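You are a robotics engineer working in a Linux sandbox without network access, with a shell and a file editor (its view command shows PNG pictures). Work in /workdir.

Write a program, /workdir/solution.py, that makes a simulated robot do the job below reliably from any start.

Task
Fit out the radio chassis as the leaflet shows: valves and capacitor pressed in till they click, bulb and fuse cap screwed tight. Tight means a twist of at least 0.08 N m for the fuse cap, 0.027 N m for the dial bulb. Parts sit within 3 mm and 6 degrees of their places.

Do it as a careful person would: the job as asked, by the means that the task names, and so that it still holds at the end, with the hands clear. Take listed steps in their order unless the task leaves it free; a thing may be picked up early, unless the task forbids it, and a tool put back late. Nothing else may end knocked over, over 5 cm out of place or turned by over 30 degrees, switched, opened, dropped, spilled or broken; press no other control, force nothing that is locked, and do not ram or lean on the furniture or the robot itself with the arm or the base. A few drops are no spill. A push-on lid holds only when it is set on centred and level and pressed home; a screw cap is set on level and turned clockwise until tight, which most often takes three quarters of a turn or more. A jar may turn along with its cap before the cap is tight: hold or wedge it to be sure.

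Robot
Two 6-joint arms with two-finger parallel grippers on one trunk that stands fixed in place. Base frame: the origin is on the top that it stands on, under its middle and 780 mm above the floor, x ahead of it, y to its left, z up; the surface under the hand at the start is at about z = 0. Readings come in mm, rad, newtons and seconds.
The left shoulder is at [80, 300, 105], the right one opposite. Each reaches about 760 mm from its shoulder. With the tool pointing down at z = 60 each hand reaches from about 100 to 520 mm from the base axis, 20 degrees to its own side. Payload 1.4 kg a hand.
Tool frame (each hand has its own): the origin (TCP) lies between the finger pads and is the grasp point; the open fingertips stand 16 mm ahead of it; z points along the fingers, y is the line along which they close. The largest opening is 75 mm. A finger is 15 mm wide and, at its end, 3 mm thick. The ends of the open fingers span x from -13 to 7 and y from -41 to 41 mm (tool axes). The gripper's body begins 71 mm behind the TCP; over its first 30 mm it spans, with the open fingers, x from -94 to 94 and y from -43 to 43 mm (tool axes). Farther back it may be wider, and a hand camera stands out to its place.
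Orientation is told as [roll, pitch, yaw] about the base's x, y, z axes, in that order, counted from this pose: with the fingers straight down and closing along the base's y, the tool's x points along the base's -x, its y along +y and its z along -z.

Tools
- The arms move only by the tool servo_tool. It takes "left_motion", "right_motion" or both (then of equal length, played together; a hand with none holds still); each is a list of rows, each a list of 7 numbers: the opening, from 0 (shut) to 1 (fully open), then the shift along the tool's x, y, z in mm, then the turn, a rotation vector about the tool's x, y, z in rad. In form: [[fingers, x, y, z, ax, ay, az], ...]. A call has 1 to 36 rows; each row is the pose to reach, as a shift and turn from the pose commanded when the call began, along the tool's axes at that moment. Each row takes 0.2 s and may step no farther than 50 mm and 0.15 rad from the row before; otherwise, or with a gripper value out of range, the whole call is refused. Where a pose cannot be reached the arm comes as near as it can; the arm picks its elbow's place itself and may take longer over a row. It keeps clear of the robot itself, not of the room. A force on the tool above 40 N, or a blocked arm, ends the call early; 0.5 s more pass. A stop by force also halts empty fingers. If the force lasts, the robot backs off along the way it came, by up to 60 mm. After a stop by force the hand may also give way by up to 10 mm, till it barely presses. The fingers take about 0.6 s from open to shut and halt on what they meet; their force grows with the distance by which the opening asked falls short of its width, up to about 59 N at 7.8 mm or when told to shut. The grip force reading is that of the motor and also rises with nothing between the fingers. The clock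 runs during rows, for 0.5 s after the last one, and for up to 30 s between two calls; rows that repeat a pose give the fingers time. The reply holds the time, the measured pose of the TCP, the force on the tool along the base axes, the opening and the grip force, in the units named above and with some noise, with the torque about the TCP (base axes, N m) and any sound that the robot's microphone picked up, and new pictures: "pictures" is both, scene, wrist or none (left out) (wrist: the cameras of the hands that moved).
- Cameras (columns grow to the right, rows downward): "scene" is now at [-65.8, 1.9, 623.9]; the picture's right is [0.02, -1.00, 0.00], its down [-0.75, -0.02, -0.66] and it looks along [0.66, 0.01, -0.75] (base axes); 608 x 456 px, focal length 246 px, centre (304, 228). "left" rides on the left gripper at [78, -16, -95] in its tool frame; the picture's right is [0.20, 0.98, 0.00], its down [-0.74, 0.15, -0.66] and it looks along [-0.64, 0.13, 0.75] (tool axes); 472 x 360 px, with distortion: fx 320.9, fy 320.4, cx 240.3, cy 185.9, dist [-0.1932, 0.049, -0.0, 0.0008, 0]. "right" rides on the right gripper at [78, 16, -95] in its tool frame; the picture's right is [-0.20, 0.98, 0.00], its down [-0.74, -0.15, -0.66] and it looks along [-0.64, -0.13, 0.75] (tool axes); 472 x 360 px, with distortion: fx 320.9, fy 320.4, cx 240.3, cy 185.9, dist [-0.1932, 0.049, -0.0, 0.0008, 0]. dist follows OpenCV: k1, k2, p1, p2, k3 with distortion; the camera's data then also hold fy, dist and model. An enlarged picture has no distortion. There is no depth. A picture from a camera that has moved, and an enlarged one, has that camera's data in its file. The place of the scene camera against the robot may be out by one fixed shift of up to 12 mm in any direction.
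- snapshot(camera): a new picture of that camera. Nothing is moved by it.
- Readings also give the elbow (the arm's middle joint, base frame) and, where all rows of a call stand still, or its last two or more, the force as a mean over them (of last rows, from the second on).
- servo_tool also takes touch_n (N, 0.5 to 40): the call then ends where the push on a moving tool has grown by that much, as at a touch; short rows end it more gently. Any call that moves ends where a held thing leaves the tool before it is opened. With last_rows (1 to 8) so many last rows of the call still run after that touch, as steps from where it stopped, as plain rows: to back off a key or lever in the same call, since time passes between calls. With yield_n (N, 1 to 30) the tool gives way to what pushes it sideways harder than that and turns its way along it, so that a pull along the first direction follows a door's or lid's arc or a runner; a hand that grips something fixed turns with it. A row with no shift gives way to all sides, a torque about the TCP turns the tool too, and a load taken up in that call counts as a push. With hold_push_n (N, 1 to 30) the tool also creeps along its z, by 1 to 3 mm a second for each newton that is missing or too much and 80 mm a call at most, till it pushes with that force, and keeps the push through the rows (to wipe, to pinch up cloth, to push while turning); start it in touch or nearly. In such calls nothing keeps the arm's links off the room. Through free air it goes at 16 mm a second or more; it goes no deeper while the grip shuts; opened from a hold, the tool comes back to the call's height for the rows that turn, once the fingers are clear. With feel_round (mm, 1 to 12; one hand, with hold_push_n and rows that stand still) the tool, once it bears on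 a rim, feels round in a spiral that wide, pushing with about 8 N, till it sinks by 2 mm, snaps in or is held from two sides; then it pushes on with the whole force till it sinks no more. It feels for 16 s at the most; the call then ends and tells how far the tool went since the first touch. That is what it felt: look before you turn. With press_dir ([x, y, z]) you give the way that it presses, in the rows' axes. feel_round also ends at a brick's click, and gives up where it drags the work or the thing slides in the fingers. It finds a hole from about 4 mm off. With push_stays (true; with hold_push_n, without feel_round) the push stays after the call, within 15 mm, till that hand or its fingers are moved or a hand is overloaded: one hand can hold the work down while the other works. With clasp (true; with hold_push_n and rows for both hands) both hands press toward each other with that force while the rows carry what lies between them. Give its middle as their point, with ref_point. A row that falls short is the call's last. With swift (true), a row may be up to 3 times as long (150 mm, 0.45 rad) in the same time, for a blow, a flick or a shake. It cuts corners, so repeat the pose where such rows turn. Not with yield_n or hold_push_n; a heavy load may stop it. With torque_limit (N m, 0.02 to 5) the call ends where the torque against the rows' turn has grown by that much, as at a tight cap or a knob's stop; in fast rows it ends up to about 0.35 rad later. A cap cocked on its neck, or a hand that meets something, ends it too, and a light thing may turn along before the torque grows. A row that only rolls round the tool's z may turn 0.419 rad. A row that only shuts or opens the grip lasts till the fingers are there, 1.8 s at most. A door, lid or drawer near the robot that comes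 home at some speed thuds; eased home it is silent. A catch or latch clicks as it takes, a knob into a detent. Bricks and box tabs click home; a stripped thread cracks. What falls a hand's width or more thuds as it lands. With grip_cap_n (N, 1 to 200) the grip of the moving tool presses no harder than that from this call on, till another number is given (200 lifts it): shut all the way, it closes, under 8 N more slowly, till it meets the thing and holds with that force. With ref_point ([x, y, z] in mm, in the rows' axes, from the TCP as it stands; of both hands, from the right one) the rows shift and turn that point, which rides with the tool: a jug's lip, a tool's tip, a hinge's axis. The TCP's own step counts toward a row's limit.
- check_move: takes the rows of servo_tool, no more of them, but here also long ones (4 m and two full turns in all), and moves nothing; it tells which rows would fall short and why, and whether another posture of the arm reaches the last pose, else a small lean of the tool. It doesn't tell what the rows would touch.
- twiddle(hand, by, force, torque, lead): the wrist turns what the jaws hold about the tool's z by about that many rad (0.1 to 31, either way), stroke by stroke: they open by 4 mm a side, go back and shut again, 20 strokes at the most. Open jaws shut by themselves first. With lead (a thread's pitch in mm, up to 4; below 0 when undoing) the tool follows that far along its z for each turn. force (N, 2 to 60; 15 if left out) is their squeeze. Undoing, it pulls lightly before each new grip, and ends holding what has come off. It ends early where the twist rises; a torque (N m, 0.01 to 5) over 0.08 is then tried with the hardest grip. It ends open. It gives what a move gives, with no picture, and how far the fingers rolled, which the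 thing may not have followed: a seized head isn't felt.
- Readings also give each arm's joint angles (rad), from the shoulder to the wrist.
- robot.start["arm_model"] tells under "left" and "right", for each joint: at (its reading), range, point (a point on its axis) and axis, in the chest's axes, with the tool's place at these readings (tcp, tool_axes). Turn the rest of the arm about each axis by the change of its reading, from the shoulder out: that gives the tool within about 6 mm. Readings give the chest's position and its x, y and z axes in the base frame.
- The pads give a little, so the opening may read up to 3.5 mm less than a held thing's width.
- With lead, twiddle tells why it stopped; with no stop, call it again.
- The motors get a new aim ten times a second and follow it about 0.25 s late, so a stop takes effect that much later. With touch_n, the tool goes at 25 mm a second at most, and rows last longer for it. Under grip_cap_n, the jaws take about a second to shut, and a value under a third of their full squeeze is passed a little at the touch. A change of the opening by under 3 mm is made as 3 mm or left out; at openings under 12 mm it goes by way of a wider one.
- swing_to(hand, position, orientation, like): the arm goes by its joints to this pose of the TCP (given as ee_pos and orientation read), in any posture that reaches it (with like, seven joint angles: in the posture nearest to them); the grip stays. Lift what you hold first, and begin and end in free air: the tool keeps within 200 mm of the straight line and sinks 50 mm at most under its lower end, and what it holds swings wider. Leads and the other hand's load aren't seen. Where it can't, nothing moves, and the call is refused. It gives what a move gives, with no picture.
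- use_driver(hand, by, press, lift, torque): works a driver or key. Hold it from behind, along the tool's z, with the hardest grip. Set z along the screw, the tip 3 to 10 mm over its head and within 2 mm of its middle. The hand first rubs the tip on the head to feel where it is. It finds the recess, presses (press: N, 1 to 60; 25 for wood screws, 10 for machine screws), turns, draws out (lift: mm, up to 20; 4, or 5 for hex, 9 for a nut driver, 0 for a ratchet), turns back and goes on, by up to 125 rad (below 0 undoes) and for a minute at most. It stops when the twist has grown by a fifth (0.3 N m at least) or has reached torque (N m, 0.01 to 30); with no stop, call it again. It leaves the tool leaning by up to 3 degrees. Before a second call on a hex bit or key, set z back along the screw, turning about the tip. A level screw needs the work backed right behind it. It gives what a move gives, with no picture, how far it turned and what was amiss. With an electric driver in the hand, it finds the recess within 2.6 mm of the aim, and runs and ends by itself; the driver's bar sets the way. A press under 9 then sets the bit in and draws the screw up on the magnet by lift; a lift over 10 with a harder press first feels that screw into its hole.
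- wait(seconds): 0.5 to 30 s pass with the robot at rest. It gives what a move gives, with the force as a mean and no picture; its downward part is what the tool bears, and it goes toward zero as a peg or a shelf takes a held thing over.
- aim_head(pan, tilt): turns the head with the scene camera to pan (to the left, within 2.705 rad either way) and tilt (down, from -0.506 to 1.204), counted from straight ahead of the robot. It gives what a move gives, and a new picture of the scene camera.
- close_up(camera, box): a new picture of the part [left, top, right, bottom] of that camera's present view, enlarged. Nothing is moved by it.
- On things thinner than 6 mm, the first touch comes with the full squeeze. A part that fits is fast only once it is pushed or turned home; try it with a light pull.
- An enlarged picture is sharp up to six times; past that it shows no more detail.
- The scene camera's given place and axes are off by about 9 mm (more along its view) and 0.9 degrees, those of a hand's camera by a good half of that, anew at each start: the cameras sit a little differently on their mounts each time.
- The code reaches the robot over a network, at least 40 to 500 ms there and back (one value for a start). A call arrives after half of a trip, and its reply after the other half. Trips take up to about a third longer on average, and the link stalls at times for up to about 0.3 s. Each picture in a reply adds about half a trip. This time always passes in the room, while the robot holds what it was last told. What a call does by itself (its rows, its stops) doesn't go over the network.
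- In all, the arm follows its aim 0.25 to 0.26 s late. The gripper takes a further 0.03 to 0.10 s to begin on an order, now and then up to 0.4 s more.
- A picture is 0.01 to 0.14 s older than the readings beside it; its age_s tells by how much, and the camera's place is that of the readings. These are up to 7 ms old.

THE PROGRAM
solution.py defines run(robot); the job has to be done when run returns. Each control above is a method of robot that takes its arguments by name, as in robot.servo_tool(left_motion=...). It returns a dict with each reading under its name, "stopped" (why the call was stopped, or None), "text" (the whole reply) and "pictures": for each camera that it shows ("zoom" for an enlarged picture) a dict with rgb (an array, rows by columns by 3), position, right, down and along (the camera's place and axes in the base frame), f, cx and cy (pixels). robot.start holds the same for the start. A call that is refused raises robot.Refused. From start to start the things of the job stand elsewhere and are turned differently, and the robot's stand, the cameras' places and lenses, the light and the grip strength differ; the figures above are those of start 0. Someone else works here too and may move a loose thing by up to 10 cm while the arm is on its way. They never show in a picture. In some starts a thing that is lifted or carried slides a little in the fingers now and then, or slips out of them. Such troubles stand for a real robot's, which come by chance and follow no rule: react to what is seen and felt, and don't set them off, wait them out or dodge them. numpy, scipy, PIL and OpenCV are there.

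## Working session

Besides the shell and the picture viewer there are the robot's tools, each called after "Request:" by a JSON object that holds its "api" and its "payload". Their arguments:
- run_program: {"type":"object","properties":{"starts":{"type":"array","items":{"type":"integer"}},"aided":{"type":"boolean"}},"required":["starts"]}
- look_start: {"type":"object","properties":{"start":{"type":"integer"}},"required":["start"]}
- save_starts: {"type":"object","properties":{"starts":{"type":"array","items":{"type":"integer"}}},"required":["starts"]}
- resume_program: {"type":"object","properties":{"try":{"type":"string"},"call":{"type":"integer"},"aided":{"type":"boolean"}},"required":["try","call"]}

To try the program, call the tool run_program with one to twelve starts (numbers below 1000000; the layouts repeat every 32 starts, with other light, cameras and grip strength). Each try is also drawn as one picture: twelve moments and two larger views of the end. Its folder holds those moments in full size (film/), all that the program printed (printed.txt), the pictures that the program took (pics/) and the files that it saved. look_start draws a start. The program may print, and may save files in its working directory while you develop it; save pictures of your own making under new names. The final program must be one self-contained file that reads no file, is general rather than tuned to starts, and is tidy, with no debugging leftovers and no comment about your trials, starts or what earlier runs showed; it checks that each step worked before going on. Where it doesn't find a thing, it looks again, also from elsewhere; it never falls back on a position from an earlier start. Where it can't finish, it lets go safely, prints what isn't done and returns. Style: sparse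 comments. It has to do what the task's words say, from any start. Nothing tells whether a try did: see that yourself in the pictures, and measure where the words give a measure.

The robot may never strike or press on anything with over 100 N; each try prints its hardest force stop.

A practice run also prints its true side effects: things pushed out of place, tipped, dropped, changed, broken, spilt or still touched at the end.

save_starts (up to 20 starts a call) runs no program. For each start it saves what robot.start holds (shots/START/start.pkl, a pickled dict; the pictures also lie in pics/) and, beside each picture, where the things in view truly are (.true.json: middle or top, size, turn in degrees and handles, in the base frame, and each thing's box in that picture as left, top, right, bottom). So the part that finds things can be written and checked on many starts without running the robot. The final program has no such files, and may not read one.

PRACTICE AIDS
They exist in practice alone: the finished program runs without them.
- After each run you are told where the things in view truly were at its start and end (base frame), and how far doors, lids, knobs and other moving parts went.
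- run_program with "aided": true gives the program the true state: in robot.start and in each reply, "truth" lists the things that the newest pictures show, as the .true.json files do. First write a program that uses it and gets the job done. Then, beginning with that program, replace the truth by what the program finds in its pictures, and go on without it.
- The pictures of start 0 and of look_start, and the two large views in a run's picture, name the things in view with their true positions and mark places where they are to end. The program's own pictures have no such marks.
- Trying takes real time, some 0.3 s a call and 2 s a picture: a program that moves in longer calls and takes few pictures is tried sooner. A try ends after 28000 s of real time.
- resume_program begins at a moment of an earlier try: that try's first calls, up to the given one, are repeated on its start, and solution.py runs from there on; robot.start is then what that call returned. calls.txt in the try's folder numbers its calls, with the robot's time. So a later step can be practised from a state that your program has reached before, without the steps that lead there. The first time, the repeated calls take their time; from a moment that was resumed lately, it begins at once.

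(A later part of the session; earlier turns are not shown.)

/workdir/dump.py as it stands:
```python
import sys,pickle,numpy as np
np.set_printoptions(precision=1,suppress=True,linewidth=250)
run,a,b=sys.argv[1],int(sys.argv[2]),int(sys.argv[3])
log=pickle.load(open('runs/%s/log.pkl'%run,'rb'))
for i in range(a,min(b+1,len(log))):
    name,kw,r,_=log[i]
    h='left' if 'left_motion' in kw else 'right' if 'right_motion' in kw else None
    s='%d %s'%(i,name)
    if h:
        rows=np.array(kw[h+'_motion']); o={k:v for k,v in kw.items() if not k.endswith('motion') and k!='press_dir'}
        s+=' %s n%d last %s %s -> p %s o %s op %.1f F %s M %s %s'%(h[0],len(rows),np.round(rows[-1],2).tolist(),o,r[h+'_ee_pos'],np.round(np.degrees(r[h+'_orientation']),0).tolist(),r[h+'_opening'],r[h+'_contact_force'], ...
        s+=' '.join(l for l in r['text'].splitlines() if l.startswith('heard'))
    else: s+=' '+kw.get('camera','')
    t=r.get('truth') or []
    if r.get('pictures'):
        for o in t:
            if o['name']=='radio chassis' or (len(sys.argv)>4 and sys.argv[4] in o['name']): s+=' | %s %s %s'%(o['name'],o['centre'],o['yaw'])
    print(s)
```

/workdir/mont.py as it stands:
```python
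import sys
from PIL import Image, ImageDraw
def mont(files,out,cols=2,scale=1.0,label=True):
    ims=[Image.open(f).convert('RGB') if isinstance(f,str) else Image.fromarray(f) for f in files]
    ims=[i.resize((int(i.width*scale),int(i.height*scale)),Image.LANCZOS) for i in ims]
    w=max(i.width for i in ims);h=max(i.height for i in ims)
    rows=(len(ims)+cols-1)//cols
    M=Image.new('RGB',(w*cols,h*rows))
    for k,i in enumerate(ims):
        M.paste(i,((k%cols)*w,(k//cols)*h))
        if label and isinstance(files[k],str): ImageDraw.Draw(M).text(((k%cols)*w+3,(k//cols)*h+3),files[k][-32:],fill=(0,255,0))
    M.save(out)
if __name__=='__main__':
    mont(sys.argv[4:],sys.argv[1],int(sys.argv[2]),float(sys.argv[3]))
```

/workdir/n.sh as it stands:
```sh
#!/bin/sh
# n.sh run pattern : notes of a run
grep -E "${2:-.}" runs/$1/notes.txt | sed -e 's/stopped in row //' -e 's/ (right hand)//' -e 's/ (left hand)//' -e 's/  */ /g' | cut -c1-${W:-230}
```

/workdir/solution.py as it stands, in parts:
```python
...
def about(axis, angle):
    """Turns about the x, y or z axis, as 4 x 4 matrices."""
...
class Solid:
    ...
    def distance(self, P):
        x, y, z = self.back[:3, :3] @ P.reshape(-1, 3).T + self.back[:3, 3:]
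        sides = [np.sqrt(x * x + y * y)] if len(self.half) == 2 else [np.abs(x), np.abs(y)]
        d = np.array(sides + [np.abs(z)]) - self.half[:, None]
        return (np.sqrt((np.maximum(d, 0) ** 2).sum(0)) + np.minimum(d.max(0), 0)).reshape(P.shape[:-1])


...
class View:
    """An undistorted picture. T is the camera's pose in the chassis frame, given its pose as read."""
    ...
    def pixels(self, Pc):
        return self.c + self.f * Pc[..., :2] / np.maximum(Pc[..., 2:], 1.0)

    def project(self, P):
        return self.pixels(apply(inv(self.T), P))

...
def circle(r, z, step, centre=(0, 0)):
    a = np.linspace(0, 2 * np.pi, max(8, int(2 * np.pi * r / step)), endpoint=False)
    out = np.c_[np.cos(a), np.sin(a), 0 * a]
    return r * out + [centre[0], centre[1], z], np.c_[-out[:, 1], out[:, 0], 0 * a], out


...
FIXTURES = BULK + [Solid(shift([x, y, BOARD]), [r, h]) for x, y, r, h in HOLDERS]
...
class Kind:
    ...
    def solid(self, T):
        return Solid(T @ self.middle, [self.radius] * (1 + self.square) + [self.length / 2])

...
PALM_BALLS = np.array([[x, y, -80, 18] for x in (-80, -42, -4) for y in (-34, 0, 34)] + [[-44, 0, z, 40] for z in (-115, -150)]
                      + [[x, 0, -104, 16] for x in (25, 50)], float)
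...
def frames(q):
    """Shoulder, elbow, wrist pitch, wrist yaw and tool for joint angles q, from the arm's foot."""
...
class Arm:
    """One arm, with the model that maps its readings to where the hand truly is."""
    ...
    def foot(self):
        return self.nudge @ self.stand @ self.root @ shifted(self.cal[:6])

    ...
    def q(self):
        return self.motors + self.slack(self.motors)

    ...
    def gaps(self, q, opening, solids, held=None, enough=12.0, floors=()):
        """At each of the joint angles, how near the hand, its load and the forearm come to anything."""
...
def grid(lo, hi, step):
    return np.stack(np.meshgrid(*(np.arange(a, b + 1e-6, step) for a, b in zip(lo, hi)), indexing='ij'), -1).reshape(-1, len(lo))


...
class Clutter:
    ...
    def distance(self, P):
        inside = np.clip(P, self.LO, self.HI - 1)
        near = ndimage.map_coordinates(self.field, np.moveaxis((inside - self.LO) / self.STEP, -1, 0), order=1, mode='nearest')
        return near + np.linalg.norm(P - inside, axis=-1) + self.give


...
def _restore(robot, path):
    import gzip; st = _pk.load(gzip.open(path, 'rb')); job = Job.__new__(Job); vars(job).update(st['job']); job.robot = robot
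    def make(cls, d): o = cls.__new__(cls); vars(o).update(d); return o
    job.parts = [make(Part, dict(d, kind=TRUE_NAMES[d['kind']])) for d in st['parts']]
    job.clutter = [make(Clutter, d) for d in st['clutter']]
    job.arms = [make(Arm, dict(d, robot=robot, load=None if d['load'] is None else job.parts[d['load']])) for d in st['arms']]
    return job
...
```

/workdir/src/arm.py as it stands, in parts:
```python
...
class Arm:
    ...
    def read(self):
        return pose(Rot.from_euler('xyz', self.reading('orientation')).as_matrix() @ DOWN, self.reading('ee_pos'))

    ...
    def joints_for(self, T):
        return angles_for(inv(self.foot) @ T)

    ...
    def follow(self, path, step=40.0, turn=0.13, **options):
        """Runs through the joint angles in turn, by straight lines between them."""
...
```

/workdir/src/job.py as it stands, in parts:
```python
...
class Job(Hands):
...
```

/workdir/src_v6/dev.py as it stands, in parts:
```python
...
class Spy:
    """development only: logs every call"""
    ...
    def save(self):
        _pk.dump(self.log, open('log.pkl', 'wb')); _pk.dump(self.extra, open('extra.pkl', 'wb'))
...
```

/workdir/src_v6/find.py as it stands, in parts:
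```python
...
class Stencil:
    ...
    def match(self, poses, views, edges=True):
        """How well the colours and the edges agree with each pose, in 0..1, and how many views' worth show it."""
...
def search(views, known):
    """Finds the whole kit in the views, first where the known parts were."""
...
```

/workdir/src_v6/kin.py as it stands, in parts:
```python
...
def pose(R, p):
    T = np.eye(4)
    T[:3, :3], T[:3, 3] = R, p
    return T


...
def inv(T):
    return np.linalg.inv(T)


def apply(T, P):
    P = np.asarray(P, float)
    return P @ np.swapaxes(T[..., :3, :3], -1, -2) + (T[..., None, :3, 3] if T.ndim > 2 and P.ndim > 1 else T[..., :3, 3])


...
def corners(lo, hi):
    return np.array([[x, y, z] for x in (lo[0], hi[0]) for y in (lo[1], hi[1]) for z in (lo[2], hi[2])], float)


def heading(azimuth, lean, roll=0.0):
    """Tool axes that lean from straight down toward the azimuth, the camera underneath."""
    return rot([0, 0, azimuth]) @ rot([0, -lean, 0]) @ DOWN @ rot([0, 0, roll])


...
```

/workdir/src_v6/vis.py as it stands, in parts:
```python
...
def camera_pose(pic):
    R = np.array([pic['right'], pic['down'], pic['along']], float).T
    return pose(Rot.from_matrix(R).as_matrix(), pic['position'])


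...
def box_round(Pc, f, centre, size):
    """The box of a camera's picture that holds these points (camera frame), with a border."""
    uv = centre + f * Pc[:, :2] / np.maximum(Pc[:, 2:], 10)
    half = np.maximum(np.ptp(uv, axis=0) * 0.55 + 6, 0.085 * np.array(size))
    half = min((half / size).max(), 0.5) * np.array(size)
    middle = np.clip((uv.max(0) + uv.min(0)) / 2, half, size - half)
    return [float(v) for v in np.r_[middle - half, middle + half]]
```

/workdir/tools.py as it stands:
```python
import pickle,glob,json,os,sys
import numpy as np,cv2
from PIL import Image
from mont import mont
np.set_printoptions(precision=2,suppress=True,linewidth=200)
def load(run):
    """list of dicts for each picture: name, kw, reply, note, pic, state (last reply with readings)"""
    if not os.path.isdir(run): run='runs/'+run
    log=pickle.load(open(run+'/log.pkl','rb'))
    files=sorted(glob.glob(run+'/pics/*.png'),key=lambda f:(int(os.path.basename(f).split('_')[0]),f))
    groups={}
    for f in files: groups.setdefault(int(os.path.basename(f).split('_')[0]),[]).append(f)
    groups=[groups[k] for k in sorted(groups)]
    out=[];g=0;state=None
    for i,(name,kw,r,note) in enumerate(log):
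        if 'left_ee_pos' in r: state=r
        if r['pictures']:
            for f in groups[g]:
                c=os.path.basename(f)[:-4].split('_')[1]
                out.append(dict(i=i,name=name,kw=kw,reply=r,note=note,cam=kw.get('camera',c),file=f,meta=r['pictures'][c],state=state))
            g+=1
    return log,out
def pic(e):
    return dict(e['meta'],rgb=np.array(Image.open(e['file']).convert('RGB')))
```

```bash
cd /workdir && cat > st.py <<'E'
import sys,glob,pickle,numpy as np
import solution as S
from solution import *
np.set_printoptions(precision=1,suppress=True,linewidth=200)
class Dummy:
    log=[0]
def state(run,i):
    fs=sorted(glob.glob('/workdir/runs/%s/states/*.pkl'%run)); f=[f for f in fs if int(f.split('/')[-1][:4])<=i][-1]
    job=S._restore(Dummy(),f); log=pickle.load(open('/workdir/runs/%s/log.pkl'%run,'rb'))
    return job,log
def at(job,log,i):
    while 'left_ee_pos' not in log[i][2]: i-=1
    for a in job.arms: a.reply=log[i][2]; a.nudge=np.eye(4)
E
cat > t1.py <<'E'
from st import *
for run,calls,k in [('019_start43',[1029,1031,1032],1),('019_start45',[517,518,519,630,631,632,633,634,694,695,696,697],0)]:
  for i in calls:
    job,log=state(run,i); at(job,log,i); a=job.arms[k]
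    F=[a.foot@f for f in frames(a.q)]
    print(run,i,'q',np.degrees(a.q),'elbow',F[1][:3,3],'pitch',F[2][:3,3],'yaw',F[3][:3,3],'tool',F[4][:3,3],'gap',a.gaps(a.q[None],a.opening,FIXTURES+[p.kind.solid(p.T) for p in job.parts if p.socket],enough=50), ' '.join(l for l in log[i][2]['text'].splitlines() if l.startswith('heard')))
E
./py t1.py
```

```text
019_start43 1029 q [ 31.4  18.3 126.1  61.6 -42.4  54.2] elbow [-270.6 -167.9  361.4] pitch [-107.1  -68.4  197.1] yaw [-134.5  -85.7  130.6] tool [-263.4   -2.7   52.5] gap [31.] 
019_start43 1031 q [ 24.7  18.5 117.3  74.5 -39.   46.6] elbow [-264.2 -178.1  361.2] pitch [-69.8 -88.7 227.7] yaw [-103.4 -104.6  163.7] tool [-231.3  -21.5   84. ] gap [11.3] heard: pop
019_start43 1032 q [ 46.6  -2.5 122.9  63.8 -18.5  29.9] elbow [-352.4 -215.4  374.5] pitch [-186.7  -39.6  301.9] yaw [-190.2  -43.9  228.1] tool [-277.2  -29.8   80.3] gap [50.] 
019_start45 517 q [-33.8  16.1 126.8  69.1  48.8 -50.5] elbow [-255.   173.1  362.2] pitch [-92.6  63.2 203.6] yaw [-124.8   85.4  140.7] tool [-264.     2.    83.5] gap [47.1] 
019_start45 518 q [-33.2  17.7 128.3  66.   47.9 -50.2] elbow [-248.5  169.8  360. ] pitch [-92.4  66.4 191. ] yaw [-124.8   88.3  128.1] tool [-263.6    5.6   69. ] gap [36.2] 
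019_start45 519 q [-33.3  17.5 128.1  66.4  47.5 -50. ] elbow [-249.4  170.2  360.3] pitch [-92.4  65.9 192.6] yaw [-124.7   87.8  129.7] tool [-263.8    6.1   69.8] gap [37.6] 
019_start45 630 q [-28.4  13.6 133.   64.   40.  -48.7] elbow [-261.   185.8  367.1] pitch [-97.7  96.3 196.9] yaw [-130.2  114.4  132.9] tool [-262.7   36.6   55.4] gap [33.5] 
019_start45 631 q [-28.3  13.6 133.1  63.6  39.7 -48.7] elbow [-260.9  185.9  367.1] pitch [-97.8  96.9 196.5] yaw [-130.1  114.8  132.3] tool [-262.2   37.4   53.8] gap [33.3] 
019_start45 632 q [-21.7  14.1 123.8  76.6  35.7 -41.3] elbow [-254.8  193.5  366.6] pitch [-60.6 114.5 226.4] yaw [-99.  130.4 165.1] tool [-231.2   54.1   85.6] gap [18.7] heard: pop
019_start45 633 q [-45.3 -11.4 128.7  67.   17.5 -28.9] elbow [-355.1  248.3  368.7] pitch [-183.7   72.7  310.7] yaw [-187.1   76.7  236.9] tool [-271.3   63.5   87.4] gap [50.] 
019_start45 634 q [-73.7 -28.5 133.7  56.2  -4.3 -13.3] elbow [-361.4  327.3  341.8] pitch [-292.6   84.7  336.1] yaw [-285.7   61.9  266. ] tool [-278.9   50.2   94.5] gap [50.] 
019_start45 694 q [-27.3  15.  131.7  66.5  40.8 -45.7] elbow [-255.1  184.3  365.9] pitch [-90.4  98.  195.3] yaw [-125.8  116.9  133.1] tool [-260.9   38.4   60.9] gap [29.] 
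019_start45 695 q [-27.2  14.9 131.8  66.4  41.  -45.7] elbow [-255.1  184.6  365.9] pitch [-90.4  98.8 195.1] yaw [-125.9  117.6  132.9] tool [-260.6   38.4   61. ] gap [28.9] 
019_start45 696 q [-19.9  15.7 122.5  79.4  37.5 -38. ] elbow [-247.5  193.6  365. ] pitch [-51.4 121.1 223.9] yaw [-93.3 136.8 164.9] tool [-227.3   55.9   93.6] gap [15.1] 
019_start45 697 q [ 22.3 -23.3  83.5  77.4   1.    1.2] elbow [-411.5  194.1  352.1] pitch [-243.2  261.9  527.3] yaw [-196.4  280.4  473. ] tool [-120.5  308.   321. ] gap [50.] 
```

```bash
cd /workdir && cat build.sh && cat > exp10.py <<'E'

def run(robot):
    robot = Spy(robot); job = Job(robot)
    for arm in job.arms:
        arm.follow(arm.joints_for(np.array([pose(heading(0, 0.4), [380, arm.side * 300, 220]), arm.rest])))
    robot.aim_head(pan=0.0, tilt=0.55)
    arm = job.arms[0]
    for q in [(-1.2, -0.1, 1.1, 0.6, 0, 0), (-1.2, -0.1, 1.1, 2.0, 0, 0), (-1.2, -0.1, 1.1, 2.0 - 0.7, 1.2, 0), (-1.2, -0.1, 1.1, 1.3, -1.2, 0), (-1.2, -0.1, 1.1, 1.3, 0, 1.57), (-1.2, -0.1, 1.1, -0.5, 0, -1.57), (-0.7, -0.1, 1.1, 1.3, 0, 0)]:
        q = np.clip(q, arm.lo + 0.05, arm.hi - 0.05); arm.follow([q])
        robot.close_up(camera='scene', box=[100., 40., 500., 340.])
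        F = [f[:3, 3] for f in arm.foot @ np.array(frames(arm.q))]
        pic = robot.snapshot(camera='scene')['pictures']['scene']
        robot.close_up(camera='scene', box=box_round(apply(inv(camera_pose(pic)), np.vstack([F[3] + corners([-110] * 3, [110] * 3)])), pic['f'], (pic['cx'], pic['cy']), pic['rgb'].shape[1::-1]))
    robot.save()
E
./build.sh exp10.py
```

```text
#!/bin/sh
cd /workdir; cat src/kin.py src/vis.py src/model.py src/arm.py src/plan.py src/look.py src/find.py src/bench.py src/job.py src/dev.py "$@" > solution.py; python3 -m py_compile solution.py
```

Request:
{"api": "run_program", "payload": {"starts": [32], "aided": true}}

```text
start 32: the program ran to its end; ended at 48 s after 36 calls; force stops 0; side effects: none; picture: runs/020_start32/film.png
truly, at the start (base frame, mm): radio chassis middle [384.0, 20.0, 59.0], turned -90.0 degrees; screening can middle [390.0, 235.0, 44.0], turned -90.0 degrees; screening can middle [236.0, 249.0, 16.0], turned -88.0 degrees; screening can middle [359.0, -183.0, 44.0], turned -180.0 degrees; copper coil middle [283.0, -234.0, 37.0], turned -113.0 degrees; fuse cartridge middle [276.0, -110.0, 27.0], turned -15.0 degrees; small valve middle [259.0, 99.0, 11.0], turned 172.0 degrees; small valve middle [469.0, 380.0, 20.0], turned -137.0 degrees; small valve middle [496.0, 314.0, 20.0], turned 17.0 degrees; large valve middle [465.0, 235.0, 55.0], turned -90.0 degrees; red valve middle [465.0, -195.0, 49.0], turned -90.0 degrees; blue capacitor middle [397.0, -426.0, 15.0], turned 45.0 degrees; fuse cap middle [375.0, -305.0, 24.0], turned 109.0 degrees; dial bulb middle [416.0, -210.0, 17.0], turned 121.0 degrees; rechargeable battery middle [300.0, -440.0, 25.0], turned -71.0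 degrees; number wheel middle [505.0, -470.0, 52.0], turned to 0.0 degrees (shut 0.0, open 270.0)
truly, at the end (base frame, mm): radio chassis middle [384.0, 20.0, 59.0], turned -90.0 degrees; screening can middle [390.0, 235.0, 44.0], turned -90.0 degrees; screening can middle [236.0, 249.0, 16.0], turned -88.0 degrees; screening can middle [359.0, -183.0, 44.0], turned -180.0 degrees; silver coil middle [228.0, 437.0, 13.0], turned -37.0 degrees; copper coil middle [283.0, -234.0, 37.0], turned -113.0 degrees; fuse cartridge middle [276.0, -110.0, 27.0], turned -15.0 degrees; small valve middle [259.0, 99.0, 11.0], turned 172.0 degrees; small valve middle [469.0, 380.0, 20.0], turned -137.0 degrees; small valve middle [496.0, 314.0, 20.0], turned 17.0 degrees; large valve middle [465.0, 235.0, 55.0], turned -90.0 degrees; red valve middle [465.0, -195.0, 49.0], turned -90.0 degrees; blue capacitor middle [397.0, -426.0, 15.0], turned 45.0 degrees; fuse cap middle [375.0, -305.0, 24.0], turned 109.0 degrees; dial bulb middle [416.0, -210.0, 17.0], turned 121.0 degrees; rechargeable battery middle [300.0, -440.0, 25.0], turned -71.0 degrees
truly, parts that move: number wheel turns from 0 (shut) to 270 (open) degrees: 0 at the start, 0 to 0 on the way, 0 at the end
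```

```bash
cd /workdir && cat > t2.py <<'E'
from tools import *
import solution as S
from solution import *
log,p=load('020_start32')
class R: start=dict(log[0][2])
a=Arm(R,'left')
zs=[e for e in p if e['name']=='close_up']
out=[]
for n,e in enumerate(zs[1::2]):
    v=View(pic(e)); a.reply=e['state']; F=[a.foot@f for f in frames(a.q)]
    im=cv2.resize(v.rgb[...,::-1].copy(),None,fx=1,fy=1)
    G=F[3]@about(0,a.q[4])
    for T,L in [(F[3],100),(F[2],0),(F[4],30)]:
        o=v.project(T[:3,3]).round().astype(int); cv2.circle(im,tuple(o.tolist()),3,(255,255,0),-1)
    for k,c in [(0,(0,0,255)),(1,(0,255,0)),(2,(255,0,0))]:
        for s in range(-100,101,20):
            o=v.project(F[3][:3,3]+s*F[3][:3,k]).round().astype(int); cv2.circle(im,tuple(o.tolist()),2 if s>0 else 3,c,-1 if s>0 else 1)
    cv2.imwrite('tmp/w%d.png'%n,im); out.append('tmp/w%d.png'%n)
    print(n,np.degrees(a.q),v.rgb.shape)
E
./py t2.py && ./py mont.py tmp/m.png 3 1 tmp/w0.png tmp/w1.png tmp/w2.png tmp/w3.png tmp/w4.png tmp/w5.png
```

```text
0 [-68.65  -5.99  63.61  34.13   0.05   0.22] (456, 608, 3)
1 [-68.95  -5.86  63.15  84.39   0.03   0.25] (456, 608, 3)
2 [-68.44  -5.61  62.96  74.99  68.63  -0.26] (456, 608, 3)
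3 [-68.55  -5.59  62.59  74.89 -68.44  -0.24] (456, 608, 3)
4 [-68.7   -5.43  62.38  74.81  -0.02  89.6 ] (456, 608, 3)
5 [-68.74  -5.69  62.75 -28.46  -0.05 -89.9 ] (456, 608, 3)
6 [-39.97  -5.73  63.    74.38  -0.28   0.2 ] (456, 608, 3)
```

View /workdir/tmp/m.png

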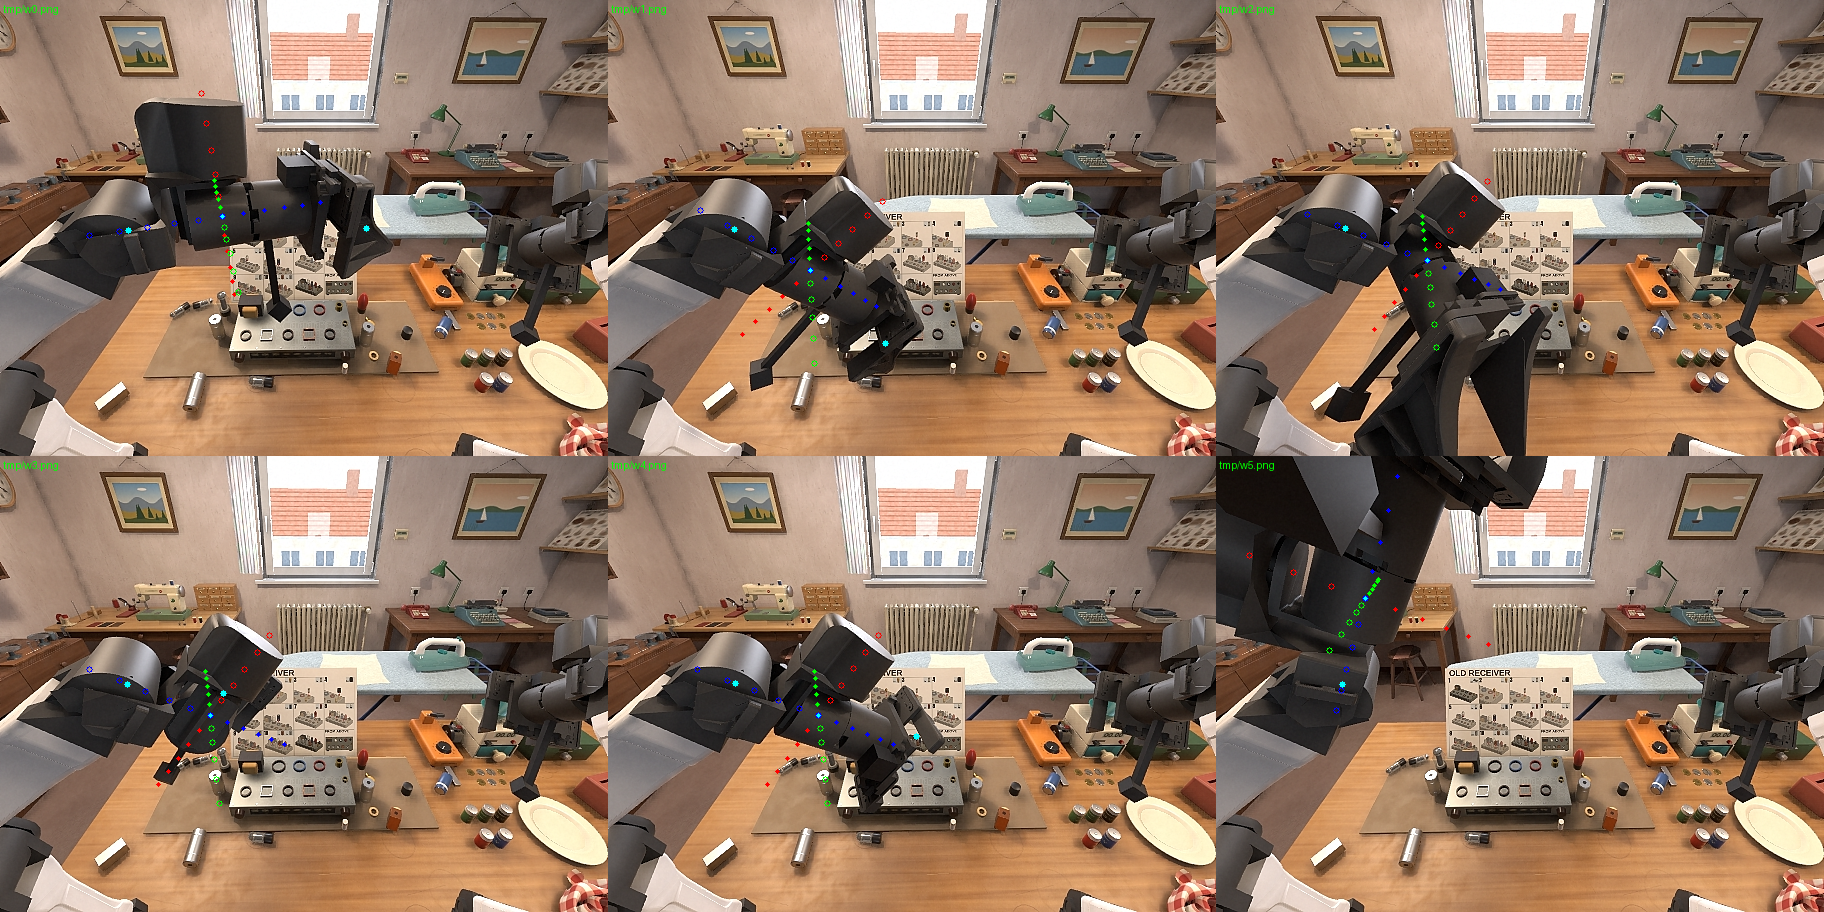

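```bash
cd /workdir && cat > t2.py <<'E'
from tools import *
import solution as S
from solution import *
log,p=load('020_start32')
class R: start=dict(log[0][2])
a=Arm(R,'left')
zs=[e for e in p if e['name']=='close_up']
def box(im,v,T,lo,hi,c):
    P=v.project(apply(T,corners(lo,hi))).round().astype(int)
    for i in range(8):
        for b in (1,2,4):
            if not i&b: cv2.line(im,tuple(P[i].tolist()),tuple(P[i|b].tolist()),c,1)
for n,e in enumerate(zs[1::2]):
    v=View(pic(e)); a.reply=e['state']; F=[a.foot@f for f in frames(a.q)]
    im=(255*(v.rgb[...,::-1]/255.)**0.6).astype(np.uint8).copy()
    box(im,v,F[3],[-90,-30,-42],[-28,30,28],(0,255,0))
    box(im,v,F[2],[-30,-38,-30],[30,38,30],(0,255,255))
    for ball in PALM_BALLS.tolist()+[[78,-16,-95,24]]:
        P=apply(inv(v.T)@F[4],ball[:3]); cv2.circle(im,tuple(v.pixels(P).round().astype(int).tolist()),int(v.f*ball[3]/P[2]),(255,0,255),1)
    cv2.imwrite('tmp/w%d.png'%n,im)
E
./py t2.py && ./py mont.py tmp/m.png 3 1 tmp/w0.png tmp/w1.png tmp/w2.png tmp/w3.png tmp/w4.png tmp/w6.png
cat > t1.py <<'E'
from st import *
for run,calls,k in [('019_start43',[1029,1031,1032],1),('019_start45',[517,518,519,631,632,695,696],0)]:
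  for i in calls:
    job,log=state(run,i); at(job,log,i); a=job.arms[k]
    F=[a.foot@f for f in frames(a.q)]
    P=apply(F[3],grid([-90,-30,-42],[-28,30,28],2)).astype(np.float32)
    sol=FIXTURES+[p.kind.solid(p.T) for p in job.parts if p.socket]
    d=np.array([s.distance(P) for s in sol]); j,m=np.unravel_index(d.argmin(),d.shape)
    print(run,i,'gap %.1f'%d.min(),'solid',j,'at',P[m],'local',apply(inv(F[3]),P[m]))
E
./py t1.py
```

```text
019_start43 1029 gap 9.2 solid 0 at [-80.1 -43.2  66. ] local [-90.   8.  28.]
019_start43 1031 gap -16.8 solid 29 at [-39.8 -99.7 103.5] local [-82. -22.  22.]
019_start43 1032 gap 84.7 solid 27 at [-108.2   -0.6  193.6] local [-90. -30.  28.]
019_start45 517 gap 4.5 solid 16 at [-56.8  75.7  69.5] local [-90.  30.  28.]
019_start45 518 gap -1.5 solid 16 at [-53.2  76.8  63.7] local [-90.  30.  20.]
019_start45 519 gap -1.3 solid 16 at [-54.   76.8  63.7] local [-90.  30.  22.]
019_start45 631 gap 6.3 solid 0 at [-79.7  73.7  63.1] local [-90. -12.  28.]
019_start45 632 gap -10.6 solid 24 at [-39.7 125.7  95.4] local [-86.  18.  26.]
019_start45 695 gap 3.8 solid 0 at [-79.6  75.5  60.6] local [-90. -16.  28.]
019_start45 696 gap -10.6 solid 25 at [-39.8 125.7  93.8] local [-86.   8.  24.]
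```

View /workdir/tmp/m.png

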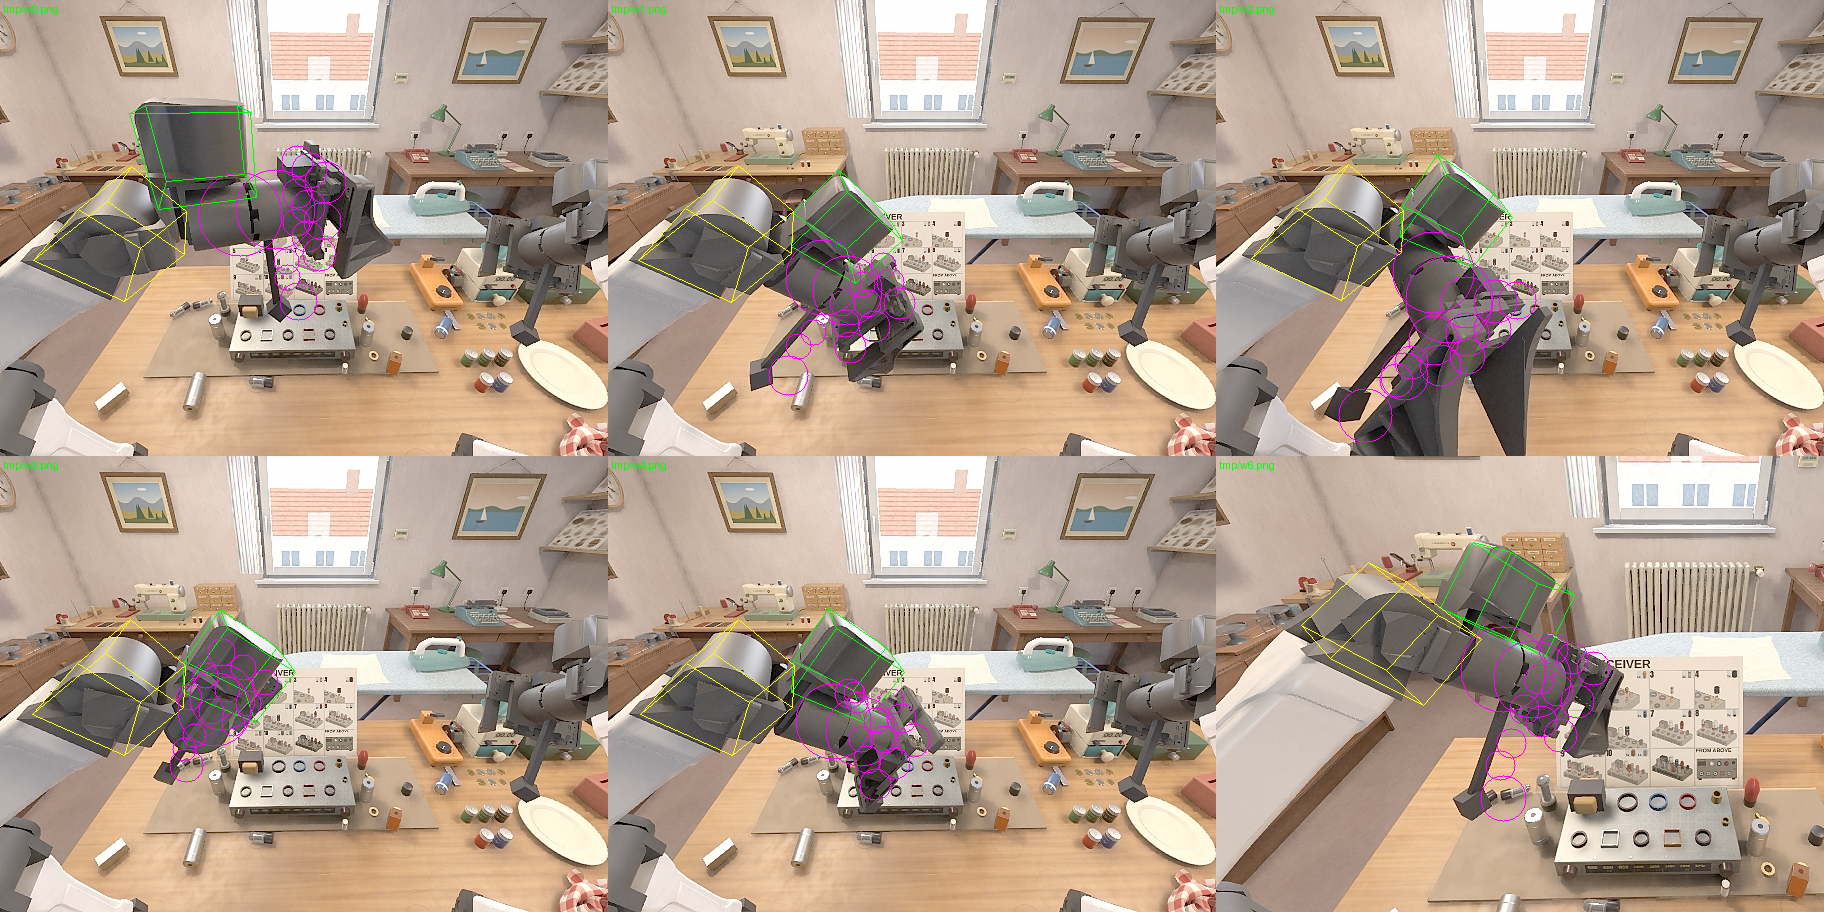

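```bash
cd /workdir && ./py dump.py 019_start32 626 636 | cut -c1-200; W=200 ./n.sh 019_start32 'move ' | awk '$1>590 && $1<660'; cat > t3.py <<'E'
import re,glob,numpy as np,sys
np.set_printoptions(precision=2,suppress=True,linewidth=200)
runs=sys.argv[1:]
for r in runs:
    L=open('runs/%s/notes.txt'%r).read().splitlines()
    s=[(float(l.split()[2]),int(l.split()[3]),int(l.split()[0])) for l in L if re.match(r'\d+ sight 0',l)]
    print(r,'sight',np.percentile([x[0] for x in s],[0,5,50]),'lowest',sorted(s)[:4],'min count',min(x[1] for x in s))
    h=[(float(l.split()[2]),int(l.split()[3]),int(l.split()[0])) for l in L if re.match(r'\d+ hold ',l)]
    print('   hold',np.percentile([x[0] for x in h],[0,5,50]),sorted(h)[:4])
    h=[(float(re.search(r' (\d\.\d+) \d+ flip',l).group(1)),l.split()[2],int(l.split()[0])) for l in L if re.match(r'\d+ confirm ',l)]
    print('   confirm',sorted(h)[:4])
    h=[(float(l.split()[2]),int(l.split()[0])) for l in L if re.match(r'\d+ EXAMINE ',l)]
    print('   examine',sorted(h)[:3])
E
./py t3.py 019_start32 019_start33 019_start41 019_start43 019_start44 019_start45; for s in 32 33 41 43 44 45; do W=250 ./n.sh 019_start$s 'TROUBLE|NOT HOME|changed|hidden|missed' | sed "s/^/$s: /"; done
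```

```text
626 servo_tool l n12 last [0.0, 36.39, 6.33, -25.2, -0.1, 0.47, -1.18] {} -> p [124.3, 85.7, 76.4] o [-2.0, 47.0, 30.0] op 20.1 F [-6.1, 0.4, 5.9] M [0.02, 0.03, -0.01] 
627 close_up left | radio chassis [384.0, 20.0, 59.0] -90.0
628 servo_tool l n2 last [0.0, -14.18, -0.62, 14.26, 0.0, -0.03, -0.0] {} -> p [123.7, 83.4, 57.5] o [-1.0, 45.0, 31.0] op 20.1 F [-1.4, -1.3, 2.7] M [0.01, 0.07, -0.02] heard: pop
629 servo_tool l n5 last [0.0, -7.95, 0.72, 6.46, 0.01, -0.01, 0.01] {} -> p [122.0, 84.4, 51.1] o [-1.0, 46.0, 31.0] op 20.1 F [2.2, -0.3, 3.0] M [0.08, 0.01, -0.06] 
630 servo_tool l n5 last [0.0, 0.0, 0.0, 0.0, 0.0, 0.0, 0.0] {'hold_push_n': 1.5} -> p [121.6, 84.2, 51.0] o [-1.0, 46.0, 31.0] op 20.1 F [-1.2, 1.6, 3.4] M [0.0, 0.05, -0.03] 
631 servo_tool l n3 last [0.39, 0.0, 0.0, 0.0, 0.0, 0.0, 0.0] {} -> p [122.9, 84.4, 47.9] o [-1.0, 45.0, 30.0] op 29.1 F [0.6, -0.3, -0.1] M [-0.04, 0.08, 0.02] 
632 servo_tool l n8 last [0.39, -2.17, -0.65, -49.83, -0.0, -0.01, -0.0] {} -> p [155.0, 103.9, 80.8] o [-1.0, 45.0, 31.0] op 29.1 F [-2.8, 0.4, 0.8] M [0.0, 0.07, 0.04] 
633 servo_tool l n10 last [0.43, 20.12, 26.31, 22.91, -0.18, -0.41, 0.91] {} -> p [114.7, 109.9, 77.1] o [-17.0, 11.0, -22.0] op 31.9 F [2.4, -3.5, 0.7] M [0.01, 0.08, 0.02] 
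634 servo_tool l n10 last [0.43, 5.88, -25.36, -13.02, -0.15, -0.4, 0.96] {} -> p [104.2, 93.3, 97.5] o [-1.0, -23.0, -73.0] op 31.9 F [0.8, -1.5, 1.5] M [0.02, 0.06, 0.04] 
635 close_up left | radio chassis [386.0, 21.0, 59.0] -91.0
636 servo_tool l n5 last [0.43, -1.86, 3.56, 39.03, 0.01, 0.0, -0.01] {} -> p [112.9, 77.1, 62.9] o [-2.0, -23.0, -73.0] op 31.9 F [-0.9, -0.7, 2.1] M [0.02, 0.01, -0.01] 
602 move small valve left level 2 cost 12.1 tilt -90 for right
617 move small valve left level 1 cost 4.2 tilt -48 for right
632 move small valve left level 0 cost 0.1 tilt 20 for right
019_start32 sight [0.66 0.77 0.83] lowest [(0.66, 243, 832), (0.69, 240, 829), (0.76, 349, 823), (0.77, 344, 837)] min count 214
   hold [0.6  0.69 0.81] [(0.6, 100, 497), (0.63, 88, 627), (0.65, 214, 610), (0.68, 25, 257)]
   confirm [(0.69, 'small', 489), (0.71, 'large', 371), (0.71, 'screening', 748), (0.75, 'small', 505)]
   examine [(0.69, 399), (0.69, 663), (0.7, 599)]
019_start33 sight [0.67 0.75 0.81] lowest [(0.67, 273, 799), (0.68, 264, 802), (0.74, 341, 793), (0.75, 391, 790)] min count 163
   hold [0.61 0.68 0.8 ] [(0.61, 189, 563), (0.61, 200, 631), (0.66, 193, 629), (0.67, 188, 566)]
   confirm [(0.64, 'small', 558), (0.73, 'small', 624), (0.74, 'large', 369), (0.74, 'screening', 718)]
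   examine [(0.7, 397), (0.74, 713), (0.76, 553)]
019_start41 sight [0.67 0.76 0.83] lowest [(0.67, 832, 390), (0.71, 172, 951), (0.72, 240, 919), (0.72, 241, 922)] min count 146
   hold [0.67 0.72 0.81] [(0.67, 197, 620), (0.68, 198, 623), (0.68, 226, 614), (0.68, 227, 611)]
   confirm [(0.09, 'bulb', 88), (0.71, 'large', 464), (0.73, 'small', 587), (0.75, 'small', 704)]
   examine [(0.72, 494), (0.72, 794), (0.75, 680)]
019_start43 sight [0.4  0.67 0.74] lowest [(0.4, 207, 1055), (0.41, 225, 1052), (0.61, 346, 1046), (0.65, 428, 1043)] min count 192
   hold [0.56 0.65 0.79] [(0.56, 21, 220), (0.61, 140, 677), (0.61, 142, 674), (0.65, 76, 738)]
   confirm [(0.14, 'capacitor', 414), (0.59, 'screening', 911), (0.61, 'silver', 1136), (0.64, 'small', 718)]
   examine [(0.65, 409), (0.69, 713), (0.69, 875)]
019_start44 sight [0.66 0.73 0.78] lowest [(0.66, 184, 805), (0.66, 713, 694), (0.67, 180, 808), (0.71, 344, 799)] min count 180
   hold [0.62 0.66 0.78] [(0.62, 77, 582), (0.62, 81, 579), (0.62, 178, 567), (0.63, 230, 468)]
   confirm [(0.65, 'small', 492), (0.66, 'large', 326), (0.67, 'small', 574), (0.72, 'screening', 721)]
   examine [(0.65, 354), (0.71, 649), (0.73, 487)]
019_start45 sight [0.69 0.73 0.79] lowest [(0.69, 237, 893), (0.7, 231, 890), (0.72, 383, 884), (0.72, 427, 898)] min count 231
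   hold [0.58 0.66 0.79] [(0.58, 95, 691), (0.58, 130, 517), (0.62, 190, 609), (0.63, 75, 627)]
   confirm [(0.15, 'fuse', 233), (0.66, 'silver', 904), (0.66, 'small', 683), (0.67, 'small', 604)]
   examine [(0.66, 406), (0.68, 849), (0.69, 663)]
41: 88 TROUBLE the bulb is not where it was
43: 414 TROUBLE the capacitor is not where it was
43: 481 TROUBLE the left arm was stopped: 5: the held thing left the tool; the commanded pose is now the measured one
43: 551 missed 30.09 | F [-0.1, 1.8, 0.6] M [-0.06, 0.02, -0.03] o 0.0 g 35 
43: 553 TROUBLE the fingers missed the capacitor
43: 935 TROUBLE row 1 steps farther than a row can; nothing moved
43: 1055 TROUBLE the right hand cannot make out the chassis
45: 233 TROUBLE the fuse cap is not where it was
45: 519 TROUBLE the left arm was stopped: 5: the arm was blocked (forearm on something outside); the commanded pose is now the measured one
```

```bash
cd /workdir && ./py - <<'E'
import pickle
for s in (32,33,41,43,44,45):
    log=pickle.load(open('/workdir/runs/019_start%d/log.pkl'%s,'rb'))
    print(s,[(i,l[7:]) for i,x in enumerate(log) for l in x[2].get('text','').splitlines() if l.startswith('heard')])
E
awk '$1>=455 && $1<=625' runs/019_start43/notes.txt | grep -v ' sight 0.[6-9]' | cut -c1-210 | head -40; ./py dump.py 019_start43 478 484 capac| cut -c1-260; ./py dump.py 019_start43 546 553 capac| cut -c1-260
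```

```text
32 [(394, 'snap'), (445, 'snap'), (479, 'snap'), (527, 'snap'), (594, 'snap'), (628, 'pop'), (658, 'snap')]
33 [(392, 'snap'), (446, 'snap'), (480, 'snap'), (548, 'snap'), (613, 'snap'), (677, 'snap')]
41 [(489, 'snap'), (542, 'snap'), (576, 'snap'), (624, 'snap'), (675, 'snap'), (727, 'snap')]
43 [(404, 'snap'), (626, 'snap'), (659, 'snap'), (708, 'snap'), (773, 'snap'), (839, 'snap'), (1031, 'pop')]
44 [(349, 'snap'), (397, 'snap'), (431, 'snap'), (482, 'snap'), (547, 'snap'), (613, 'snap')]
45 [(401, 'snap'), (465, 'snap'), (498, 'snap'), (594, 'snap'), (632, 'pop'), (658, 'snap'), (723, 'snap')]
455 survey 14 red valve 0.05 [  75. -215.   49.] [-0. -0.  1.]; small valve 0.04 [-184.  176.   11.] [-0.2  1.  -0. ]; small valve 0.02 [-127.  310.   17.] [-0.9 -0.4 -0.3]; silver coil 0.02 [-120.  466.   29.]
455 move capacitor right level 2 cost 7.7 tilt 100 for capacitor
457 confirm capacitor 0.81 204 flip -41.49 moved [ 0.5  -1.03  0.39] 0.64
459 at [0.38 0.01 0.28] | F [0.0, 0.0, 1.6] M [0.0, 0.07, 0.0] o 40.9 g 0  
462 hold 0.79 174 slid [ 0.53 -0.24 -0.35] 0.43 | F [-0.8, 0.4, -3.8] M [0.0, -0.01, -0.03] o 28.8 g 58  
465 hold 0.88 173 slid [-0.07  0.19 -0.11] 0.48 | F [-1.0, 0.8, 2.0] M [-0.06, 0.02, -0.04] o 28.8 g 58  
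468 down [ 0.08 -0.12  2.06] [ 0.  1. -0.] | F [0.1, -1.7, 2.0] M [0.06, -0.03, 0.01] o 28.8 g 58  
470 move capacitor left level 1 cost 4.4 tilt -48 for capacitor
475 confirm capacitor 0.9 246 flip -60.36 moved [ 2.05 -2.27  2.25] 0.52
477 at [ 0.33  0.21 -0.24] | F [-1.4, 5.1, 1.4] M [0.03, 0.0, 0.0] o 40.6 g 0  
480 hold 0.89 134 slid [-0.88  0.01 -0.19] 0.22 | F [0.2, 0.1, -2.7] M [-0.03, -0.01, -0.04] o 28.8 g 58  
481 TROUBLE the left arm was stopped: stopped in row 5 (left hand): the held thing left the tool; the commanded pose is now the measured one
524 survey 14 red valve 0.04 [  76. -215.   48.] [-0. -0.  1.]; silver coil 0.06 [-119.  466.   29.] [ 0. -0.  1.]; small valve 0.04 [-128.  310.   17.] [-0.9 -0.4 -0.3]; copper coil 0.03 [-165. -407.   13.] [-
524 move capacitor left level 1 cost 5.0 tilt -48 for capacitor
527 confirm capacitor 0.9 250 flip -61.99 moved [-0.99 -1.95  2.22] 0.24
529 at [ 0.21 -0.45 -0.79] | F [-0.3, 3.8, -0.1] M [0.01, 0.01, -0.05] o 40.9 g 0  
532 hold 0.86 136 slid [-0.63  0.1  -0.09] 0.54 | F [-0.3, 0.6, -2.9] M [-0.03, -0.02, -0.04] o 28.8 g 58  
535 hold 0.87 126 slid [1.75 0.01 5.69] 4.4 | F [0.9, -0.1, -0.8] M [-0.05, 0.01, 0.02] o 28.6 g 58  
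537 hold 0.87 126 slid [-0.31 -0.    0.27] 0.08 | F [-1.6, 2.8, -2.6] M [-0.05, 0.07, -0.01] o 28.6 g 57  
540 down [-0.6  -1.15  4.11] [0. 0. 1.] | F [0.0, 0.5, 3.9] M [0.08, -0.05, -0.01] o 28.6 g 58  
542 move capacitor right level 0 cost 1.1 tilt 30 for capacitor
546 confirm capacitor 0.81 243 flip -41.82 moved [5.65 3.04 2.79] 0.02
546 move capacitor right level 0 cost 1.1 tilt 30 for capacitor
548 confirm capacitor 0.82 243 flip -46.14 moved [ 0.01 -0.61  0.05] 0.17
550 at [-19.3  -26.08  39.73] | F [-0.7, 2.8, 0.9] M [-0.08, 0.0, -0.05] o 40.9 g 0  
551 missed 30.09 | F [-0.1, 1.8, 0.6] M [-0.06, 0.02, -0.03] o 0.0 g 35  
553 TROUBLE the fingers missed the capacitor
595 survey 14 red valve 0.07 [  75. -215.   49.] [-0. -0.  1.]; small valve 0.05 [-128.  310.   17.] [-0.9 -0.4 -0.3]; small valve 0.03 [-184.  177.   12.] [-0.2  1.   0. ]; silver coil 0.02 [-119.  466.   29.]
595 move capacitor right level 0 cost 1.1 tilt 30 for capacitor
597 confirm capacitor 0.8 244 flip -49.51 moved [ 1.55 -0.56  0.45] 0.12
599 at [-1.19  0.82 -0.07] | F [0.9, -1.0, 1.9] M [-0.1, 0.03, -0.01] o 40.9 g 0  
602 hold 0.81 186 slid [-1.14 -0.04 -0.16] 0.73 | F [0.2, -0.8, -2.6] M [0.05, -0.02, -0.01] o 28.8 g 58  
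604 hold 0.85 185 slid [ 0.35  0.45 -0.74] 0.29 | F [-6.1, -2.2, -3.3] M [-0.05, -0.02, -0.07] o 28.8 g 58  
606 hold 0.8 187 slid [-0.03  0.09 -0.06] 0.14 | F [-6.1, -2.2, -3.3] M [-0.05, -0.02, -0.07] o 28.8 g 58  
606 FOOT [-0.97 -3.4  37.05] [-0.  0.] true [-0.9 -1.8 35.5] -47.0 1
609 hold 0.81 187 slid [-0.23 -0.15  0.34] 0.1 | F [-0.5, -0.8, 2.0] M [-0.04, 0.0, 0.0] o 28.8 g 58  
609 FOOT [ 0.49 -0.08 17.84] [-0.  0.] true [ 0.1  0.2 17.5] -46.0 1
615 hold 0.86 185 slid [ 0.58 -0.05 -0.35] 0.48 | F [-3.4, -1.5, 2.0] M [0.07, -0.07, 0.05] o 28.8 g 58  
615 FOOT [-0.94  0.75  9.07] [-0.   -0.01] true [-0.9  1.2  8.5] -46.0 0
618 hold 0.85 185 slid [ 0.19  0.05 -0.14] 0.12 | F [-2.3, -1.2, 5.1] M [0.0, -0.1, 0.03] o 28.8 g 58  
478 servo_tool l n1 last [0.0, 0.0, 0.0, 0.0, 0.0, 0.0, 0.0] {'grip_cap_n': 200} -> p [162.4, -61.0, 15.0] o [-1.0, -41.0, -91.0] op 28.8 F [0.3, -1.9, 0.9] M [0.05, 0.05, 0.01] 
479 servo_tool l n5 last [0.0, -20.09, -0.29, -22.87, -0.0, -0.0, 0.0] {} -> p [162.3, -61.4, 43.8] o [-1.0, -41.0, -91.0] op 28.8 F [0.2, 0.1, -2.7] M [-0.03, -0.01, -0.04] 
480 close_up left | radio chassis [384.0, -80.0, 59.0] -90.0 | blue capacitor [156.0, -82.0, 43.0] -180.0
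481 servo_tool l n14 last [0.0, -35.5, -11.62, -2.18, 0.18, 0.15, -1.1] {} -> p [186.9, -124.9, 101.4] o [0.0, -49.0, -90.0] op 0.0 F [-0.7, -0.4, 0.0] M [0.0, -0.01, 0.01] stopped in row 5 (left hand): the held thing left the tool; the commanded pose is now t
482 servo_tool l n3 last [0.51, 0.0, 0.0, 0.0, 0.0, 0.0, 0.0] {} -> p [186.7, -125.0, 101.4] o [0.0, -49.0, -90.0] op 38.1 F [-0.4, 0.0, 0.1] M [0.02, 0.02, -0.03] 
483 servo_tool l n8 last [0.51, 1.27, -1.66, -49.98, 0.0, -0.0, -0.0] {} -> p [185.8, -86.8, 132.6] o [1.0, -50.0, -90.0] op 38.1 F [1.9, -4.7, 0.8] M [-0.02, -0.04, 0.07] 
484 servo_tool l n10 last [0.51, 68.87, 183.67, -224.23, -0.64, 0.08, -0.61] {} -> p [367.8, 130.3, 225.2] o [-0.0, -45.0, -39.0] op 38.1 F [-1.6, 0.4, -3.4] M [-0.04, -0.05, -0.01] 
546 close_up right | radio chassis [384.0, -80.0, 59.0] -90.0 | blue capacitor [125.0, -78.0, 34.0] -50.0
547 servo_tool r n5 last [0.55, -11.6, -9.86, 2.23, -0.14, -0.02, -0.21] {} -> p [126.4, -131.1, 82.2] o [-2.0, -23.0, 67.0] op 40.9 F [-2.3, -2.5, -3.4] M [-0.04, -0.04, -0.06] 
548 close_up right | radio chassis [384.0, -80.0, 59.0] -90.0 | blue capacitor [125.0, -78.0, 34.0] -50.0
549 servo_tool r n7 last [0.55, -13.18, -3.99, 39.54, -0.1, -0.02, -0.15] {} -> p [126.3, -130.3, 82.3] o [-2.0, -23.0, 67.0] op 40.9 F [-0.4, 1.4, 2.0] M [0.01, -0.06, -0.08] 
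550 servo_tool r n14 last [0.55, -13.46, -3.66, 49.24, -0.1, -0.02, -0.15] {} -> p [126.3, -130.4, 82.2] o [-2.0, -23.0, 67.0] op 40.9 F [-0.7, 2.8, 0.9] M [-0.08, 0.0, -0.05] 
551 servo_tool r n1 last [0.0, 0.0, 0.0, 0.0, 0.0, 0.0, 0.0] {'grip_cap_n': 200} -> p [126.2, -130.5, 82.3] o [-2.0, -23.0, 67.0] op 0.0 F [-0.1, 1.8, 0.6] M [-0.06, 0.02, -0.03] 
552 servo_tool r n3 last [0.55, 0.0, 0.0, 0.0, 0.0, 0.0, 0.0] {} -> p [126.1, -130.4, 82.5] o [-2.0, -23.0, 67.0] op 41.4 F [-0.6, 0.8, -0.8] M [-0.05, -0.01, 0.02] 
553 servo_tool r n8 last [0.55, 5.25, -0.97, -49.5, 0.0, 0.0, -0.0] {} -> p [117.2, -150.3, 125.4] o [-1.0, -24.0, 68.0] op 41.4 F [1.7, -0.4, -3.0] M [0.05, 0.0, 0.07] 
```

```bash
cd /workdir && ./py - <<'E'
import pickle,re,collections
log=pickle.load(open('/workdir/runs/019_start43/log.pkl','rb'))
for i in (545,547,549): print(log[i][2]['text'][:420].split('time_s')[0]); print()
c=collections.Counter()
for s in (32,33,41,43,44,45):
    log=pickle.load(open('/workdir/runs/019_start%d/log.pkl'%s,'rb'))
    for i,x in enumerate(log):
        if x[0]=='servo_tool':
            t=x[2]['text'].split('time_s')[0]
            if 'short' in t or 'clear' in t or 'reach' in t: print(s,i,t[:250].replace('\n',' '))
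E
```

```text
(no output)
```

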